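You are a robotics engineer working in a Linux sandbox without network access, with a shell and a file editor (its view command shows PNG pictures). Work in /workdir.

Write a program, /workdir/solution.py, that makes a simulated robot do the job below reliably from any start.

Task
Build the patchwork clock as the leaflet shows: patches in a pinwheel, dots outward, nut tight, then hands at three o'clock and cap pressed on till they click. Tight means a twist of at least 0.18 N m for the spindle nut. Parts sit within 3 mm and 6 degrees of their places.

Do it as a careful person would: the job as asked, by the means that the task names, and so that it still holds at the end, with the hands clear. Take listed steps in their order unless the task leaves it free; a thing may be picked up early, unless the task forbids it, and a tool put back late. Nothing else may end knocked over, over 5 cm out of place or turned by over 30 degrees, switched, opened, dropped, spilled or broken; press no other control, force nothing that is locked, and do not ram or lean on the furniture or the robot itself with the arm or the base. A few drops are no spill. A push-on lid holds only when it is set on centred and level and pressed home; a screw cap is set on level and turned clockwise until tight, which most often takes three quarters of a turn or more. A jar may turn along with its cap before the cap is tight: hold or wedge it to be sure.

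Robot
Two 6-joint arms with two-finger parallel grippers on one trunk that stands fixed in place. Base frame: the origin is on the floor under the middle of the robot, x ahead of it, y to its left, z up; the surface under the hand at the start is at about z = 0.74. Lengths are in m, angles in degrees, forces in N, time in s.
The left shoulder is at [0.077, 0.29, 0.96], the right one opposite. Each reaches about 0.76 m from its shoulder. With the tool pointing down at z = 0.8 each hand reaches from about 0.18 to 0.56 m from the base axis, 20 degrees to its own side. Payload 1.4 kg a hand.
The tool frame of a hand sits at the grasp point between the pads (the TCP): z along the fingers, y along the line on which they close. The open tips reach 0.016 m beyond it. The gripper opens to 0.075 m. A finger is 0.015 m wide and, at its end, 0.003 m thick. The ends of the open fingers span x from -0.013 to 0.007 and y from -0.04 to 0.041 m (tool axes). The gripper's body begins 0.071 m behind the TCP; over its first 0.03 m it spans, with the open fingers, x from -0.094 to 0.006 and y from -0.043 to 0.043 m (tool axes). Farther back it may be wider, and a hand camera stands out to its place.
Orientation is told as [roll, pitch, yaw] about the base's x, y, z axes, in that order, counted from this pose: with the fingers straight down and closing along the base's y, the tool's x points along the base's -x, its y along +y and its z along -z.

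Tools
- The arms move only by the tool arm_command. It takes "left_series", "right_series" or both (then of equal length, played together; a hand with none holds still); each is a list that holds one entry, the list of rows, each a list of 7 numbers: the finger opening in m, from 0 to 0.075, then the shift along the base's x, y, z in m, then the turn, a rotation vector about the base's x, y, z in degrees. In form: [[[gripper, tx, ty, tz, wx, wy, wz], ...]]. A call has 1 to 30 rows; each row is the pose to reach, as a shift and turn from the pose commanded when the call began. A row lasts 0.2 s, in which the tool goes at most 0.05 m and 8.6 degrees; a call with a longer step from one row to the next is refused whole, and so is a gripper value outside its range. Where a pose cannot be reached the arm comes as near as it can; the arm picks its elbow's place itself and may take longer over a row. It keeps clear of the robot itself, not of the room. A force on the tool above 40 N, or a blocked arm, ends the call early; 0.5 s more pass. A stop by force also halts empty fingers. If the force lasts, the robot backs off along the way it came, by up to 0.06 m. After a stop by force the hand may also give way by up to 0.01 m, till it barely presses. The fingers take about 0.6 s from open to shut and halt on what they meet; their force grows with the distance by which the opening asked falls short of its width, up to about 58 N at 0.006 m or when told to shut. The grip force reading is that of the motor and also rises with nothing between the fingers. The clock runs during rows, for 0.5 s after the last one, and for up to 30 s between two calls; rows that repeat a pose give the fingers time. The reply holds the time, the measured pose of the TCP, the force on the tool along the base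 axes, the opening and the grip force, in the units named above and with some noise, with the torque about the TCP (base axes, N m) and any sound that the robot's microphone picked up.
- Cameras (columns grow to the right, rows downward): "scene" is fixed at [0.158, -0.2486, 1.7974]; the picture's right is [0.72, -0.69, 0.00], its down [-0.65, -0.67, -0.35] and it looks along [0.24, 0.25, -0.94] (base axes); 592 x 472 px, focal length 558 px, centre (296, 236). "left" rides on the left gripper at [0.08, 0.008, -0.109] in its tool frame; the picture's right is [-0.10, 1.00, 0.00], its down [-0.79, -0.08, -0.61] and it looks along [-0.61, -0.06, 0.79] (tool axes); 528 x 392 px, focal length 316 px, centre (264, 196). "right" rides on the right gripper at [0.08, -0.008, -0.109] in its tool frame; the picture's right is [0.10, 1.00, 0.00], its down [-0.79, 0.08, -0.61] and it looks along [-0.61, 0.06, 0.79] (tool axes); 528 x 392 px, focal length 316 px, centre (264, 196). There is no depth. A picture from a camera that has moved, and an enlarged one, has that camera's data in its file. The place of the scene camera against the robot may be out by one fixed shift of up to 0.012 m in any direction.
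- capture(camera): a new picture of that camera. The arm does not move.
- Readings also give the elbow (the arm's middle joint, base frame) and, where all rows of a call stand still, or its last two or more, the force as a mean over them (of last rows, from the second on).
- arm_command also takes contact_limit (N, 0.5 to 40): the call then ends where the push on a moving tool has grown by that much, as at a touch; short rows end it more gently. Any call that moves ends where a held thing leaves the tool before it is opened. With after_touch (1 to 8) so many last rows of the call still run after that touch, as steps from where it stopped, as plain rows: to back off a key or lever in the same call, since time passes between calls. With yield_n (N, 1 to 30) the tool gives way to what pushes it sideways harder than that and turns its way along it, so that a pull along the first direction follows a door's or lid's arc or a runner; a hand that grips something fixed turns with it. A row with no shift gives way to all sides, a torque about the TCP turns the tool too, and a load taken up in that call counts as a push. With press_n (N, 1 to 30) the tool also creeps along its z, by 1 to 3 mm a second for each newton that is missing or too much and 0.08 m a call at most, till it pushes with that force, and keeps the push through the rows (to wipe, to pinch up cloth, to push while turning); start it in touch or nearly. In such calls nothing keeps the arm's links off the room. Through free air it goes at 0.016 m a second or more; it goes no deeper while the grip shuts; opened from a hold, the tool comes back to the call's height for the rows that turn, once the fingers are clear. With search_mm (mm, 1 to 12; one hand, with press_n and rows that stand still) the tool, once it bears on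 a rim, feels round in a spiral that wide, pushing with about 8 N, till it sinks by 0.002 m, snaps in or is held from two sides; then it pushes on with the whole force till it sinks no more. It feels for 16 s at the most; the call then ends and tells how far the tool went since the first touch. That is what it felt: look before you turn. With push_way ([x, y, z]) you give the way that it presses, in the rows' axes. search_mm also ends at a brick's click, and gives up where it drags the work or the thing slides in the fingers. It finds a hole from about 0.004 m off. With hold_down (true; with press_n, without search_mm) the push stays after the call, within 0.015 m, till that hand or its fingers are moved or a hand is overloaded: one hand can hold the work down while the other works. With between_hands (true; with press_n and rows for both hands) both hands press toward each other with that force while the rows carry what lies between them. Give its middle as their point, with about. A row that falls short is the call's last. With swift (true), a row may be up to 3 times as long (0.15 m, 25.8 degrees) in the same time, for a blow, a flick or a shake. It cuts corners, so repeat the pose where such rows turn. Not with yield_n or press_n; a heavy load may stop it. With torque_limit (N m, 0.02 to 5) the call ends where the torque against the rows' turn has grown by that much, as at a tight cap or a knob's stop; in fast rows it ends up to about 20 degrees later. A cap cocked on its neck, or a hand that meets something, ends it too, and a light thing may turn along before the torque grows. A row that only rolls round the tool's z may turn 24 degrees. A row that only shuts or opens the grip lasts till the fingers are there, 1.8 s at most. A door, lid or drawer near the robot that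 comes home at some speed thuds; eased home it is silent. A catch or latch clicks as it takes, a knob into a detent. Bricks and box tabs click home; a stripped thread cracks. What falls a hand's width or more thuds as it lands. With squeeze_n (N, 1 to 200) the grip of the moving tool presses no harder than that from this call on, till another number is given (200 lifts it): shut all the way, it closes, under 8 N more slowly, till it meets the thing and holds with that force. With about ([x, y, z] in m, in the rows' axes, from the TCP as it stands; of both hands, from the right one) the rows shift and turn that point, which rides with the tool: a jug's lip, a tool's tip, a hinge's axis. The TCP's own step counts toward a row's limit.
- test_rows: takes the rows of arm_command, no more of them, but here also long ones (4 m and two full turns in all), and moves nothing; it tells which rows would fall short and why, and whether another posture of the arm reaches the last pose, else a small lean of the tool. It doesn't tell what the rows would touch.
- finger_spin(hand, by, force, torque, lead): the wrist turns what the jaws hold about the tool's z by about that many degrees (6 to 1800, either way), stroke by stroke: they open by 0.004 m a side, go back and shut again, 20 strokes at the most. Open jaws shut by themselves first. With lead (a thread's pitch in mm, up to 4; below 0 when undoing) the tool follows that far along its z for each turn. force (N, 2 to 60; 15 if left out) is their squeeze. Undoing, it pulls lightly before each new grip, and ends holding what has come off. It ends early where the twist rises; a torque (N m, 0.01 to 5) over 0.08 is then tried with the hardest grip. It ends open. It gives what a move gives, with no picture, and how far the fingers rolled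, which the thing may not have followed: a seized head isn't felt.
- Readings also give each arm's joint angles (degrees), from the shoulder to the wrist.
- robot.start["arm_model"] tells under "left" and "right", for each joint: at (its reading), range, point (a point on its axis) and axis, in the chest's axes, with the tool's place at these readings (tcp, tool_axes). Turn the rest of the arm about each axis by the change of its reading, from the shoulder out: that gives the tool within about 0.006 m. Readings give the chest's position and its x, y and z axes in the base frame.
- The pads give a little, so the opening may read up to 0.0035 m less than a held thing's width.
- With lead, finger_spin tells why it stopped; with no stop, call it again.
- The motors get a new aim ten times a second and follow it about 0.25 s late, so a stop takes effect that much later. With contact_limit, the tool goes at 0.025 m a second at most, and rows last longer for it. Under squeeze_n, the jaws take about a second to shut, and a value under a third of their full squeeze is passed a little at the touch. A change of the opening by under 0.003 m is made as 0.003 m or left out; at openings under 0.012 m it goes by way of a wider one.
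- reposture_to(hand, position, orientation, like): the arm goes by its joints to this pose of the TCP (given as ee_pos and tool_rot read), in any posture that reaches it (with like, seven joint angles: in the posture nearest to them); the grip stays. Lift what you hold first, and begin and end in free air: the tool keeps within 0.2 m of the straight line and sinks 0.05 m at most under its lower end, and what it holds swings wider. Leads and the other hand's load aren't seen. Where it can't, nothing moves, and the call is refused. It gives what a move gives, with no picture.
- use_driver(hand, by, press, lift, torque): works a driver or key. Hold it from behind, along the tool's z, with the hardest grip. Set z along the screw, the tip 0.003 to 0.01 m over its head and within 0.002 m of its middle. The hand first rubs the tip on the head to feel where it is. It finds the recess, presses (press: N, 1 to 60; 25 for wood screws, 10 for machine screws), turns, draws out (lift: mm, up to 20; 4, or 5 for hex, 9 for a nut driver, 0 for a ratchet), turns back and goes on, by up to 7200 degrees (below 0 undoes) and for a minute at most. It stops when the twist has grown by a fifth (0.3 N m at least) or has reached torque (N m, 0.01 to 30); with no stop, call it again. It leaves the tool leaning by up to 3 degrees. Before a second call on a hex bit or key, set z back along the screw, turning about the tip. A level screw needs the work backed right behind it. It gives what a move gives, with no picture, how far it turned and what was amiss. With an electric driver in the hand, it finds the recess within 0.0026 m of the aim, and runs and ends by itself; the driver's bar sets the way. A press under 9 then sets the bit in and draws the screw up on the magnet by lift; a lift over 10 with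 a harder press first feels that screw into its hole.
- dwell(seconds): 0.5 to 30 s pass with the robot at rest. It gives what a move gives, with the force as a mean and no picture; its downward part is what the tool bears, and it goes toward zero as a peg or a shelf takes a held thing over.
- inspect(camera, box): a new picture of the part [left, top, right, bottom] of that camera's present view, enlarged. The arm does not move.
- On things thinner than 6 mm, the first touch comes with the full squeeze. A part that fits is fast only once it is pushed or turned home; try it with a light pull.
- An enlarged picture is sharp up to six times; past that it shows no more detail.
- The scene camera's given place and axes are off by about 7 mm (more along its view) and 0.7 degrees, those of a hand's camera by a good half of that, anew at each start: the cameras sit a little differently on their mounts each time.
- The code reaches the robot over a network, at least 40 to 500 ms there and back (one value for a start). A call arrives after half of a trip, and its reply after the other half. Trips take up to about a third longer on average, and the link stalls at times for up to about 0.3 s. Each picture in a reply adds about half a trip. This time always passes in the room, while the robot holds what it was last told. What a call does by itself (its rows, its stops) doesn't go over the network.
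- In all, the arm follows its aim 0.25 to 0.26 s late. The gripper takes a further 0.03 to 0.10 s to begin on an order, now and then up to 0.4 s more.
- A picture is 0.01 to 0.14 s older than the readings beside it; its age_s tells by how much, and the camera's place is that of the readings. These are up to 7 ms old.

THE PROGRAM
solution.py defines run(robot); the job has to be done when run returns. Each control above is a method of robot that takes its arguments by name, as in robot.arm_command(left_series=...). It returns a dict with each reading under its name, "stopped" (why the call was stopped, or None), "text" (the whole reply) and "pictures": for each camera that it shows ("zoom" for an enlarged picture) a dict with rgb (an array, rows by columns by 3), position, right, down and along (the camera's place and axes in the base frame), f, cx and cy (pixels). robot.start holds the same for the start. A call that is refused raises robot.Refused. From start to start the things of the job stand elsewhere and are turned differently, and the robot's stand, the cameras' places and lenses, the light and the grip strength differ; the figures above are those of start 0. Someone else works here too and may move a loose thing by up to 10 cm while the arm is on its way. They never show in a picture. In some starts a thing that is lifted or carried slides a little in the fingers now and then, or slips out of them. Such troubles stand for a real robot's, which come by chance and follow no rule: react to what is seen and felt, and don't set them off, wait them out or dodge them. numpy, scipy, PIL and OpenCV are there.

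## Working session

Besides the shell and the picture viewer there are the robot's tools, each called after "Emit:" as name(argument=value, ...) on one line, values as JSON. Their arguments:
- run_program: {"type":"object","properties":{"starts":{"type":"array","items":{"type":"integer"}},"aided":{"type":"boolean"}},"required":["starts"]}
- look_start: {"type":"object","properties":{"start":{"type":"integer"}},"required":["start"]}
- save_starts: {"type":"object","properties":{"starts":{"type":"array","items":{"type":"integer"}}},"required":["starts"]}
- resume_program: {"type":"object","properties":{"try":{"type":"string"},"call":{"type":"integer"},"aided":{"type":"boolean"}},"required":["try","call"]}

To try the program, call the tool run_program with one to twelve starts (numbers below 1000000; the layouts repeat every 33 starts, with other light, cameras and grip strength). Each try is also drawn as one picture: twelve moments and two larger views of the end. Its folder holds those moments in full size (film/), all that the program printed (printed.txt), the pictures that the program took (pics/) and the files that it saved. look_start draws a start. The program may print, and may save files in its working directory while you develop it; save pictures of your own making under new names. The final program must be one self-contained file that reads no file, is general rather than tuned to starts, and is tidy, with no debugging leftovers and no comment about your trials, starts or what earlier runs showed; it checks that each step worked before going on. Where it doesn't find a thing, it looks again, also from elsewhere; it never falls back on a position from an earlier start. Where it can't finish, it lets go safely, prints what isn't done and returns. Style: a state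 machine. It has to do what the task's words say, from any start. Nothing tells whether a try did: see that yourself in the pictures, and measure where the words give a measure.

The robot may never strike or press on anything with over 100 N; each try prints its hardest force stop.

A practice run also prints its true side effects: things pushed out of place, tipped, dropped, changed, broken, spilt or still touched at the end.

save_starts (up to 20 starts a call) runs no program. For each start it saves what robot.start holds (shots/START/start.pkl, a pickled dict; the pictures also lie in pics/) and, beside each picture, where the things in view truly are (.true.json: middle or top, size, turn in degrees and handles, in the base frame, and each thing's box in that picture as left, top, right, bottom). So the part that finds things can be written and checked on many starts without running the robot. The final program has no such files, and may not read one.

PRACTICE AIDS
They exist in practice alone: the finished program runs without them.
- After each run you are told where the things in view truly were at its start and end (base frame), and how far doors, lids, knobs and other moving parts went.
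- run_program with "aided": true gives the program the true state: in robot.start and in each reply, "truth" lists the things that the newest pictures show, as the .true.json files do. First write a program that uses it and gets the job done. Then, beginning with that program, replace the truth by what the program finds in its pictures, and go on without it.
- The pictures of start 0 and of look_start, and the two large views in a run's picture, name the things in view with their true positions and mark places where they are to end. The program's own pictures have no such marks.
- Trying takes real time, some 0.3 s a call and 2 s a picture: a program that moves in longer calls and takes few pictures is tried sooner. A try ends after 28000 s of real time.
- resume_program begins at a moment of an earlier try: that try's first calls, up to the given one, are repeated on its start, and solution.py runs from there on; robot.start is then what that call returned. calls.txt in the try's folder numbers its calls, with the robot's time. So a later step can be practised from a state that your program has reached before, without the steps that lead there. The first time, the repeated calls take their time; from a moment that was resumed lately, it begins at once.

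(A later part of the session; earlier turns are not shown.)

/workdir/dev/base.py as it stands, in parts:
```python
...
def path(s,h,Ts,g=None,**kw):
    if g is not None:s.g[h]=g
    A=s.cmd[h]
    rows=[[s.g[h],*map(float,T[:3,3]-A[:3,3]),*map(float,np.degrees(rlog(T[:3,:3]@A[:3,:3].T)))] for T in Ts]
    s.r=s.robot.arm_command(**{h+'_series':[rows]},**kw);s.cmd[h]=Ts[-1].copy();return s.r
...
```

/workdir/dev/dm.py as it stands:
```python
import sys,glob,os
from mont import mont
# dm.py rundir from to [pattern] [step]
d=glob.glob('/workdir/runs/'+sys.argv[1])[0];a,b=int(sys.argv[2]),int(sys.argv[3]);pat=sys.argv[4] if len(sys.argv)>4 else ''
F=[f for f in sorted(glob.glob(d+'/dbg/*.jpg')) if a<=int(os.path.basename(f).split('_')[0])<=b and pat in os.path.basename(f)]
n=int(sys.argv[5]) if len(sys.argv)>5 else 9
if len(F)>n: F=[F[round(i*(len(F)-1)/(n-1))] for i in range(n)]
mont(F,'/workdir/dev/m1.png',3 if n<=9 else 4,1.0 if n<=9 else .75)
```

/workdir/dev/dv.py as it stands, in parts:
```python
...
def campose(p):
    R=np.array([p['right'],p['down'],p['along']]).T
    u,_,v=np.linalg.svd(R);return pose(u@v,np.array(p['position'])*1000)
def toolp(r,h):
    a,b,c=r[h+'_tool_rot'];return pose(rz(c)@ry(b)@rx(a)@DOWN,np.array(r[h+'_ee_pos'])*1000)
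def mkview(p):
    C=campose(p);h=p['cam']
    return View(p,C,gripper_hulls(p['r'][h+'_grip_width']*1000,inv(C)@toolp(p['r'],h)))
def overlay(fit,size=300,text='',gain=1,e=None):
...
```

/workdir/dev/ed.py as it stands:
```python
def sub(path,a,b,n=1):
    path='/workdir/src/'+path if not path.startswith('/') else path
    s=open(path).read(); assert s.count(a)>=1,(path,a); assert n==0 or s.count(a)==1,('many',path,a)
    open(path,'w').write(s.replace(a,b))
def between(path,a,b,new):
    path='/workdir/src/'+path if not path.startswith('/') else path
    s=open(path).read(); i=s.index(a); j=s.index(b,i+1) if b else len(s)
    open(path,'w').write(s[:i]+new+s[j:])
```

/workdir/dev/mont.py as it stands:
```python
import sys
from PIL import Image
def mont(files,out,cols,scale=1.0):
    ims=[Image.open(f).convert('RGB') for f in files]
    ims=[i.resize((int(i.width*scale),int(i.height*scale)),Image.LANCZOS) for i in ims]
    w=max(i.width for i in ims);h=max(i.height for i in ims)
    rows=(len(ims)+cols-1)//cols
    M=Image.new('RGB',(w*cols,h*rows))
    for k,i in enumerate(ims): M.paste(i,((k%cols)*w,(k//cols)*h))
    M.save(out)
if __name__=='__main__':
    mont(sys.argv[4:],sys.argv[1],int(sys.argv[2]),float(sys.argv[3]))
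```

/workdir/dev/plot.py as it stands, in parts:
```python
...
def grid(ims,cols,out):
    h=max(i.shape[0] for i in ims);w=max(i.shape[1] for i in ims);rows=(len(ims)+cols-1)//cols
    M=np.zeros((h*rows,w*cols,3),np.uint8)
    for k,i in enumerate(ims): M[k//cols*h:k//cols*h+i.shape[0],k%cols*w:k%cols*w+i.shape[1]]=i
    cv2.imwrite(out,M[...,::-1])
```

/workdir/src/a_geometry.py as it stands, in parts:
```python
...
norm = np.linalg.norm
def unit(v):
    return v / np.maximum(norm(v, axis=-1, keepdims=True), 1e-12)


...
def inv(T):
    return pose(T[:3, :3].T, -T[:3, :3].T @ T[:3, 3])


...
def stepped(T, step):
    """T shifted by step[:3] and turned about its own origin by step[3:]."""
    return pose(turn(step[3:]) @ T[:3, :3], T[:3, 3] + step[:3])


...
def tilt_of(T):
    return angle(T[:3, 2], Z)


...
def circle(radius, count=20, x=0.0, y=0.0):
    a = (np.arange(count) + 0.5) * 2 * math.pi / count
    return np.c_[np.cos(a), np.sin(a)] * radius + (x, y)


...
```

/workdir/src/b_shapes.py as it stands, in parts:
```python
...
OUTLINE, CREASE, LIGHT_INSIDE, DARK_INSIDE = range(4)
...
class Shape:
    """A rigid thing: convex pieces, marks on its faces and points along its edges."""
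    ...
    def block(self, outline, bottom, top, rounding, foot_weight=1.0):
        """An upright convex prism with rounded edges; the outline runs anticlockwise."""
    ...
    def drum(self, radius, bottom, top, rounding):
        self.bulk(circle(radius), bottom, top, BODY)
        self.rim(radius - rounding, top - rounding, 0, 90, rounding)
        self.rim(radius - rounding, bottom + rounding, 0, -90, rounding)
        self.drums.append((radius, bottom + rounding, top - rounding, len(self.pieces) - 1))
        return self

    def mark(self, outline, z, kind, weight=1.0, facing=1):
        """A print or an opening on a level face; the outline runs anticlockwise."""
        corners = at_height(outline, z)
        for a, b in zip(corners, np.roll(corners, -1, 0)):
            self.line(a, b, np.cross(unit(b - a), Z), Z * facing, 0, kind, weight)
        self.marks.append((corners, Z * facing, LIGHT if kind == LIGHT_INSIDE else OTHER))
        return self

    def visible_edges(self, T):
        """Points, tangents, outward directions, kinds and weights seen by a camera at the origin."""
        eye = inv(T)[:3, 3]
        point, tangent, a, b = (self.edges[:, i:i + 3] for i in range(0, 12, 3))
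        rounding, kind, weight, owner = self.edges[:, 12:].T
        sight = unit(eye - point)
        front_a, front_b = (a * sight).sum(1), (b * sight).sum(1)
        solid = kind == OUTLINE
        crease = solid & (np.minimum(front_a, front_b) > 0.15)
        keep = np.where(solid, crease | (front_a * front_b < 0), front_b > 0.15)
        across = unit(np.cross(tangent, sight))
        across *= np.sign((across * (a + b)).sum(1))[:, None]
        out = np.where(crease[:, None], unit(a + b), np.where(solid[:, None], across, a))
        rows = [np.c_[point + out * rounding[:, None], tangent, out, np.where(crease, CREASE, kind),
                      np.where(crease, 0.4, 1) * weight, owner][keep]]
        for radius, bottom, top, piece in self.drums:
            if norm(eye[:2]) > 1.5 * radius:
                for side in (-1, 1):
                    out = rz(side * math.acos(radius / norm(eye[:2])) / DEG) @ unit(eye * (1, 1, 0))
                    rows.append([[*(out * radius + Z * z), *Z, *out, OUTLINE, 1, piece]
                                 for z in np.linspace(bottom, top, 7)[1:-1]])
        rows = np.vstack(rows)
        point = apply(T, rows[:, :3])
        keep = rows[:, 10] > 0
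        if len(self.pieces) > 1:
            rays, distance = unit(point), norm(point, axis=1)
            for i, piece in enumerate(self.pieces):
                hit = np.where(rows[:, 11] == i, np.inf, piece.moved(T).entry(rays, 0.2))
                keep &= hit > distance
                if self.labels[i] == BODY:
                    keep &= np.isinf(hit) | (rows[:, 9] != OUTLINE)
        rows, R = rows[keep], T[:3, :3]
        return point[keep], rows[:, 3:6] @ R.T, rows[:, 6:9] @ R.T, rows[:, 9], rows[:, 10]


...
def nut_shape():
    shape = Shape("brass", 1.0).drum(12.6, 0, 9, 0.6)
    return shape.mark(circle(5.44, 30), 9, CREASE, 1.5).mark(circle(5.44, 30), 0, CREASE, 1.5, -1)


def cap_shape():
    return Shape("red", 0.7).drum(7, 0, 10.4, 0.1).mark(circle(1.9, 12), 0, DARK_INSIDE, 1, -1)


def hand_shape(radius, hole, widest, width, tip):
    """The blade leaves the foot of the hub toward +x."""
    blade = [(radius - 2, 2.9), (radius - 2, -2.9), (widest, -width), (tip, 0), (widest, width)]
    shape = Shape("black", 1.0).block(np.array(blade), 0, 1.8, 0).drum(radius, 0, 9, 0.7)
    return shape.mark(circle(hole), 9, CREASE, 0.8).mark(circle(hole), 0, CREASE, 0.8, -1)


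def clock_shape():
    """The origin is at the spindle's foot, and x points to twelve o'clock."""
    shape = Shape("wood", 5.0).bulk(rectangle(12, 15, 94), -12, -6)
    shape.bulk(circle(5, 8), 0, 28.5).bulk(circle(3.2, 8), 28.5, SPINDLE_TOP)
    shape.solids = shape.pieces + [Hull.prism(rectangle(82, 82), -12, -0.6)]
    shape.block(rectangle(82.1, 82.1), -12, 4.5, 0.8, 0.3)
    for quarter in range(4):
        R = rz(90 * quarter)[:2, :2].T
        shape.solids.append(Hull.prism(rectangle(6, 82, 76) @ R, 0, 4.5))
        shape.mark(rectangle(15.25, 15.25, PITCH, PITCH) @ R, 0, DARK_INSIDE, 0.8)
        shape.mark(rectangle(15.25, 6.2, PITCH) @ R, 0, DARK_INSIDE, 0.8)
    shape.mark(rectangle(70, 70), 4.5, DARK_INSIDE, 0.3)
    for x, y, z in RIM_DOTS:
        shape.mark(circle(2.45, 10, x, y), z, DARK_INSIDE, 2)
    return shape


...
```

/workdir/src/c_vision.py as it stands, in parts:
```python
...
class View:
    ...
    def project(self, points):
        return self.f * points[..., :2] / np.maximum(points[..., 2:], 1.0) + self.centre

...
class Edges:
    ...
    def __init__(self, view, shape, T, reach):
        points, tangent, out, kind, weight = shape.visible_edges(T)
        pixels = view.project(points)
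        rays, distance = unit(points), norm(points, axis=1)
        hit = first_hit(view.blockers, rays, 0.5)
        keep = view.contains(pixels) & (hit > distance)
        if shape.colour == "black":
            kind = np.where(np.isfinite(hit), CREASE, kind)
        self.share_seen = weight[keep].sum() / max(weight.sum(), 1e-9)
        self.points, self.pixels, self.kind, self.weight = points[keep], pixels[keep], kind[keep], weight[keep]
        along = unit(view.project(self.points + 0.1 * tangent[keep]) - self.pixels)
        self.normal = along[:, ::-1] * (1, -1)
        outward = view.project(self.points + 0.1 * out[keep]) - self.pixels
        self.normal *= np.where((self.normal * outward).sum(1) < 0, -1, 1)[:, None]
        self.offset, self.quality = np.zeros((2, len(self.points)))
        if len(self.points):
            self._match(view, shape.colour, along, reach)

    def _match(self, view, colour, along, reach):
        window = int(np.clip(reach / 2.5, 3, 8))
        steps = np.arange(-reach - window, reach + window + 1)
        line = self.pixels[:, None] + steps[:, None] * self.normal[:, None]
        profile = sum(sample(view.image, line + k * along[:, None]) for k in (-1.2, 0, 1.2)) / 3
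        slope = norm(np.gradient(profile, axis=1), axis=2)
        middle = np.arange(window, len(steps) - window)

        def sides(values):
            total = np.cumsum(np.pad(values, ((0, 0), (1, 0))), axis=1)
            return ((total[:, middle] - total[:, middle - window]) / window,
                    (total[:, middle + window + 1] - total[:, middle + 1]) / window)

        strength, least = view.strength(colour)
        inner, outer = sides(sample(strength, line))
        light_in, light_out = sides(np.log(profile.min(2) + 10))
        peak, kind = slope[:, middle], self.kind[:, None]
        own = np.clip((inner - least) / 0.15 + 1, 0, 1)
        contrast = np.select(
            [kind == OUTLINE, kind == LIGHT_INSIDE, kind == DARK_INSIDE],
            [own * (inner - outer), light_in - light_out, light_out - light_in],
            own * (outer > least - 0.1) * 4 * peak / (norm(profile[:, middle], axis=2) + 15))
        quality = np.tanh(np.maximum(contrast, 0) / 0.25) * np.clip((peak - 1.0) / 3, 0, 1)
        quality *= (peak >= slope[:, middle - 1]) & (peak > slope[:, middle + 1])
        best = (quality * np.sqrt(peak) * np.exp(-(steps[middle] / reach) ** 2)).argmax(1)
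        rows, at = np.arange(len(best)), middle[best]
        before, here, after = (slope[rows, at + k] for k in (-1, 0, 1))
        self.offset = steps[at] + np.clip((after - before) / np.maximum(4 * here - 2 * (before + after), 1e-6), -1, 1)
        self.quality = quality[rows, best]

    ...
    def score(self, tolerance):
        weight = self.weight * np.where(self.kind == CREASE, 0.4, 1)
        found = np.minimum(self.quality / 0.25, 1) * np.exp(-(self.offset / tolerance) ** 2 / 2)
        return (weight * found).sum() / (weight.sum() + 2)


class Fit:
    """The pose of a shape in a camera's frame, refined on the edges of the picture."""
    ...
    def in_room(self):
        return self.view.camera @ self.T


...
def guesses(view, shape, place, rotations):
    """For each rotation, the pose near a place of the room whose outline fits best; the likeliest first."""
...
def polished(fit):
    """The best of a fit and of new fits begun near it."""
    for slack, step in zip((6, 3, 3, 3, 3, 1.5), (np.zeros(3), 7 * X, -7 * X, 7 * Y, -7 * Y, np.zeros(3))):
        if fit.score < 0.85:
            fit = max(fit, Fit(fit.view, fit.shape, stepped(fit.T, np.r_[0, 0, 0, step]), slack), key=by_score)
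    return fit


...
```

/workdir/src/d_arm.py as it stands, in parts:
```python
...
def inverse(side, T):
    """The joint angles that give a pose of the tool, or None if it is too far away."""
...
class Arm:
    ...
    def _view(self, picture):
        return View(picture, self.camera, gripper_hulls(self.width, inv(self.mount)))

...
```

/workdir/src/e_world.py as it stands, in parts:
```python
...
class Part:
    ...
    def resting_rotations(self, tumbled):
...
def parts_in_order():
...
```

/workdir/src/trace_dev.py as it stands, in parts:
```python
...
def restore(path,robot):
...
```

```bash
cd /workdir/dev; cat > v1.py <<'E'
from dv import *
from g_job import *
import json
from PIL import Image
P={p.name:p for p in parts_in_order()}
def shape_of(n,c): return P[{'clock patch':f'{c} patch','hour strip':'strip 1','spindle nut':'nut','spindle cap':'cap'}.get(n,n)]
D=pickle.load(open('fits.pkl','rb'));rng=np.random.default_rng(0);R={}
for n,c,p,T,s in D[::2]:
    if s<.5: continue
    v=mkview(p);sh=shape_of(n,c).shape;f=Fit(v,sh,T,1)
    g=Fit(v,sh,stepped(f.T,rng.normal(size=6)*(1.5,1.5,3,3,3,3)),5,(6,6))
    w=Fit(v,sh,stepped(f.T,np.r_[unit(rng.normal(size=2))*sh.span*.45,0,0,0,40]),3,(6,6))
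    R.setdefault(n,[]).append((f.score,norm(v.project(g.T[:3,3])-v.project(f.T[:3,3]))*T[2,3]/v.f<.5,w.score))
for n,r in R.items():
    r=np.array(r);print(n.ljust(14),len(r),'score',np.percentile(r[:,0],[10,50]),'conv %.2f'%r[:,1].mean(),'wrong',np.percentile(r[:,2],[50,90,100]))
E
python3 v1.py; python3 - <<'E'
from ed import *
sub('b_shapes.py','''        """Points, tangents, outward directions, kinds and weights seen by a camera at the origin."""''','''        """Points, tangents, outward directions, kinds, weights and glossiness, for a camera at the origin."""''')
sub('b_shapes.py','''        out = np.where(crease[:, None], unit(a + b), np.where(solid[:, None], across, a))
        rows = [np.c_[point + out * rounding[:, None], tangent, out, np.where(crease, CREASE, kind),
                      np.where(crease, 0.4, 1) * weight, owner][keep]]''','''        point = point + np.where(crease[:, None], unit(a + b), across) * rounding[:, None]
        glossy = (kind <= CREASE) & (front_b > 0) & (b[:, 2] != 0)
        rows = [np.c_[point, tangent, np.where((solid & ~crease)[:, None], across, a), np.where(crease, CREASE, kind),
                      np.where(crease, 0.4, 1) * weight, owner, glossy][keep]]''')
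sub('b_shapes.py',"OUTLINE, 1, piece]","OUTLINE, 1, piece, 0]")
sub('b_shapes.py',"rows[:, 9], rows[:, 10]\n","rows[:, 9], rows[:, 10], rows[:, 12]\n")
sub('b_shapes.py','''    def visible_edges(''','''    def bore(self, radius, height, weight):
        """A hole right through, whose wall has the colour of the faces."""
        outline = circle(radius, 24)[::-1]
        return self.mark(outline, height, CREASE, weight).mark(outline, 0, CREASE, weight, -1)

    def visible_edges(''')
between('b_shapes.py','    shape = Shape("brass"','\n\ndef cap_shape','    return Shape("brass", 1.0).drum(12.6, 0, 9, 0.6).bore(5.44, 9, 1.5)\n')
between('b_shapes.py','    shape = Shape("black", 1.0).block','\n\ndef clock_shape','    return Shape("black", 1.0).block(np.array(blade), 0, 1.8, 0).drum(radius, 0, 9, 0.7).bore(hole, 9, 0.8)\n')
sub('c_vision.py','points, tangent, out, kind, weight = shape','points, tangent, out, kind, weight, glossy = shape')
sub('c_vision.py','''        self.offset, self.quality = np.zeros((2, len(self.points)))
        if len(self.points):
            self._match(view, shape.colour, along, reach)

    def _match(self, view, colour, along, reach):''','''        self.offset, self.quality, self.coloured = np.zeros((3, len(self.points)))
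        if len(self.points):
            self._match(view, shape.colour, along, glossy[keep], reach)

    def _match(self, view, colour, along, glossy, reach):''')
between('c_vision.py','        contrast = np.select(','        quality = np.tanh','''        own_beyond, step = outer > least - 0.1, 4 * peak / (norm(profile[:, middle], axis=2) + 15)
        contrast = np.select([kind == OUTLINE, kind == LIGHT_INSIDE, kind == DARK_INSIDE],
                             [own * (inner - outer), light_in - light_out, light_out - light_in],
                             own * own_beyond * step)
        sheen = glossy[:, None] * (1 - own) * np.clip((np.exp(light_in) - 90) / 30, 0, 1)
        contrast = np.maximum(contrast, sheen * (own_beyond | (kind == OUTLINE)) * np.minimum(step, 0.1))
''')
sub('c_vision.py','np.tanh(np.maximum(contrast, 0) / 0.25)','np.tanh(contrast / 0.25)')
sub('c_vision.py','''        self.quality = quality[rows, best]''','''        self.quality, self.coloured = quality[rows, best], own[rows, best]''')
sub('c_vision.py','''        found = np.minimum(self.quality / 0.25, 1) * np.exp(-(self.offset / tolerance) ** 2 / 2)
        return (weight * found).sum() / (weight.sum() + 2)''','''        found = weight * np.minimum(self.quality / 0.25, 1) * np.exp(-(self.offset / tolerance) ** 2 / 2)
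        pale = found @ ((self.kind <= CREASE) & (self.coloured < 0.3))
        sure = found.sum() - pale
        return (sure + min(0.8 * pale, 2 * sure)) / (weight.sum() + 2)''')
E
echo; python3 v1.py
cat > picof.py <<'E'
from dv import *
from g_job import *
import json
from PIL import Image
def load(run,call):
    """the View for a call's dbg picture, and the job at the checkpoint before it"""
    d=glob.glob('/workdir/runs/'+run)[0];j=cv2.imread(sorted(glob.glob(f'{d}/dbg/{call:04d}_*'))[0],cv2.IMREAD_REDUCED_COLOR_8).astype(float)
    calls=[l.split()[-1] for l in open(d+'/calls.txt')];first=int(open(d+'/calls.txt').readline().split()[0])
    F=[f for f in sorted(glob.glob(d+'/pics/*.png'),key=lambda f:int(os.path.basename(f).split('_')[0]))]
    k=len(F)-1-sum(c in('capture','inspect') for c in calls[call-first+1:])
    f=min(F[max(k-2,0):k+3],key=lambda f:np.abs(cv2.resize(cv2.imread(f),j.shape[1::-1],interpolation=cv2.INTER_AREA)-j).mean()+.01*(f!=F[k]))
    p=json.load(open(f[:-4]+'.json'));p['rgb']=np.array(Image.open(f).convert('RGB'))
    cks=sorted(glob.glob(d+'/ck/*.pkl'));job,_=restore([c for c in cks if int(os.path.basename(c)[:4])<=call][-1],None)
    return p,job
def view_of(p,job,name,width=75):
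    arm=[a for a in job.arms if a.name==name][0];s=pickle.load(open('/workdir/shots/0/start.pkl','rb'))
    m0=inv(toolp(s,name))@campose(s['pictures'][name]);arm.q=inverse(arm.side,campose(p)@inv(m0));arm.width=width
    return arm._view(p)
E
cat > v2.py <<'E'
from picof import *
ims=[]
for run,call,arm,name,place in [('016_start0',261,'right','nut',(468,-118,750)),('016_start0',269,'right','nut',(468,-118,750)),('016_start24',492,'right','strip 3',(589,-153,750)),('016_start24',498,'right','strip 3',(589,-153,750))]:
    p,job=load(run,call);v=view_of(p,job,arm);part=[x for x in job.bench.parts if x.name==name][0]
    f=max((Fit(v,part.shape,T,3) for T in guesses(v,part.shape,np.array(place,float),part.resting_rotations(False))[:3]),key=by_score);g=polished(f)
    print(name,f.score,g.score,g.in_room[:3,3],tilt_of(g.in_room));ims.append(overlay(g,300))
grid(ims,4,'m1.png')
E
python3 v2.py
```

```text
clock patch    16 score [0.71 0.81] conv 0.94 wrong [0.06 0.18 0.25]
hour strip     16 score [0.85 0.92] conv 1.00 wrong [0.03 0.07 0.08]
centre square  4 score [0.68 0.71] conv 1.00 wrong [0.06 0.1  0.11]
hour hand      8 score [0.68 0.85] conv 1.00 wrong [0.05 0.12 0.13]
minute hand    7 score [0.79 0.87] conv 1.00 wrong [0.05 0.19 0.3 ]
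spindle cap    4 score [0.6  0.69] conv 1.00 wrong [0.09 0.11 0.11]
spindle nut    4 score [0.62 0.63] conv 1.00 wrong [0.04 0.06 0.06]

clock patch    16 score [0.8  0.88] conv 0.94 wrong [0.06 0.19 0.26]
hour strip     16 score [0.85 0.92] conv 1.00 wrong [0.06 0.09 0.1 ]
centre square  4 score [0.67 0.71] conv 1.00 wrong [0.07 0.11 0.12]
hour hand      8 score [0.68 0.85] conv 1.00 wrong [0.06 0.13 0.13]
minute hand    7 score [0.79 0.87] conv 1.00 wrong [0.07 0.19 0.3 ]
spindle cap    4 score [0.6 0.7] conv 1.00 wrong [0.09 0.12 0.13]
spindle nut    4 score [0.61 0.63] conv 1.00 wrong [0.05 0.06 0.07]
nut 0.565885096848919 0.5701509501428853 [ 465.92 -120.94  746.28] 3.1530548908791634
nut 0.5450780372068504 0.5575452784068358 [ 465.86 -119.79  745.72] 3.0806344089687965
strip 3 0.6772853099550947 0.6775633111145773 [ 588.93 -153.55  748.6 ] 0.5979209222995668
strip 3 0.6519820775315663 0.652191655019121 [ 590.37 -153.19  747.75] 0.8591665807287606
```

View /workdir/dev/m1.png

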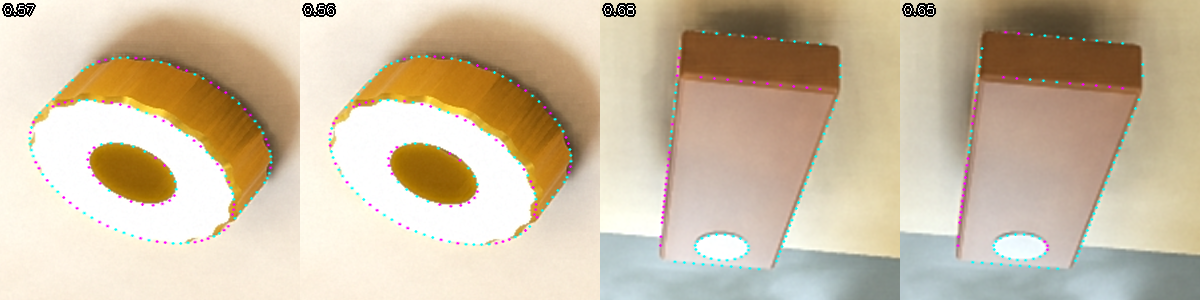

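```bash
cd /workdir; f(){ dev/tr $1 $2 $3 "$4" | sed -E 's/ seat \[/ [/; s/gap [-0-9.]+ //'; }; f 016_start6 150 250 "seating|RESULT| seat \[" | awk 'NR%2==1' | tail -12;  f 016_start6 770 781 "." ; python3 dev/dm.py 016_start6 776 781 "" 3
```

```text
[180] [2.92 -0.33 -55.41 -0.93 -1.23 0.07] F [-2.4 -2.4 0.] clock [491.14 52.87 769.81]
[186] [0.45 0.2 -56.43 -0.55 -0.62 -0.1] F [-4. -4.3 -1.1] clock [490.28 54.03 770.01]
[192] [-0.66 -0.21 -56.21 -0.66 -0.34 -0.06] F [-4.1 -3.9 -0.7] clock [490.13 53.86 769.89]
[198] [0.18 -0.05 -54.2 -0.57 -0.62 -0.14] F [-4.1 -4.6 -0.5] clock [490.1 53.99 769.75]
[204] [0.17 -0.06 -54.22 -0.59 -0.64 -0.15] F [-0.2 -0.1 -1.] clock [489.77 54.65 770.2]
[210] [0.17 -0.16 -54.22 -0.64 -0.62 -0.17] F [-0.6 0.2 -0.8] clock [489.7 54.72 770.03]
[216] [0.25 0.52 -54.14 -0.41 -0.61 -0.09] F [0.6 -0.1 0.7] clock [489.4 55.22 769.94]
[222] [0.18 0.11 -54.25 -0.51 -0.63 -0.08] F [-5.8 -4.8 -1.2] clock [489.72 54.55 769.8]
[228] [-1.86 -2. -51.88 -1.09 -0.27 -0.36] F [-2.5 -2.5 0.] clock [490.47 53.37 769.5]
[234] [0.41 0.68 -37.55 0.16 -1.33 0.19] F [-1.6 0.1 0.] clock [489.52 54.89 770.1]
[240] [1.09 -0.09 -29.73 -0.52 1.96 -0.66] F [-3.4 -3.2 -1.] clock [488.84 55.6 770.26]
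[249] RESULT centre square 0.64 [1.23 -0.15 -0.43 0.51 -1.47 -21.38]
[770] steer [0.5 -0.65 -0.71 -1.55 -0.68 1.08]
[773] held 0.91 0.71 [-0.01 0.11 0.36 -1.04 -0.2 0.94] w 21.40
[773] STATE carry t 626.40
[773] seating left 0.68 open 39.04 [40.5 0. 0.]
[773] STATE seat t 626.40
[776] held 0.83 0.71 [2.23 0.03 -3.69 0.19 26.66 0.17] w 21.40
[777] held 0.83 0.71 [-0.1 -0.04 0.17 0.08 -0.06 -0.12] w 21.40
[778] [5.13 13.75 -34.43 -1.78 -24.65 3.16] F [-8.8 4.6 0.] clock [494.86 53.09 768.32]
[780] held 0.77 0.71 [-0.06 0.01 0.03 -0.05 -0.01 0.05] w 21.40
[781] TROUBLE the clock is not where it was
[781] STATE recover t 641.50
[781] END 641.50
```

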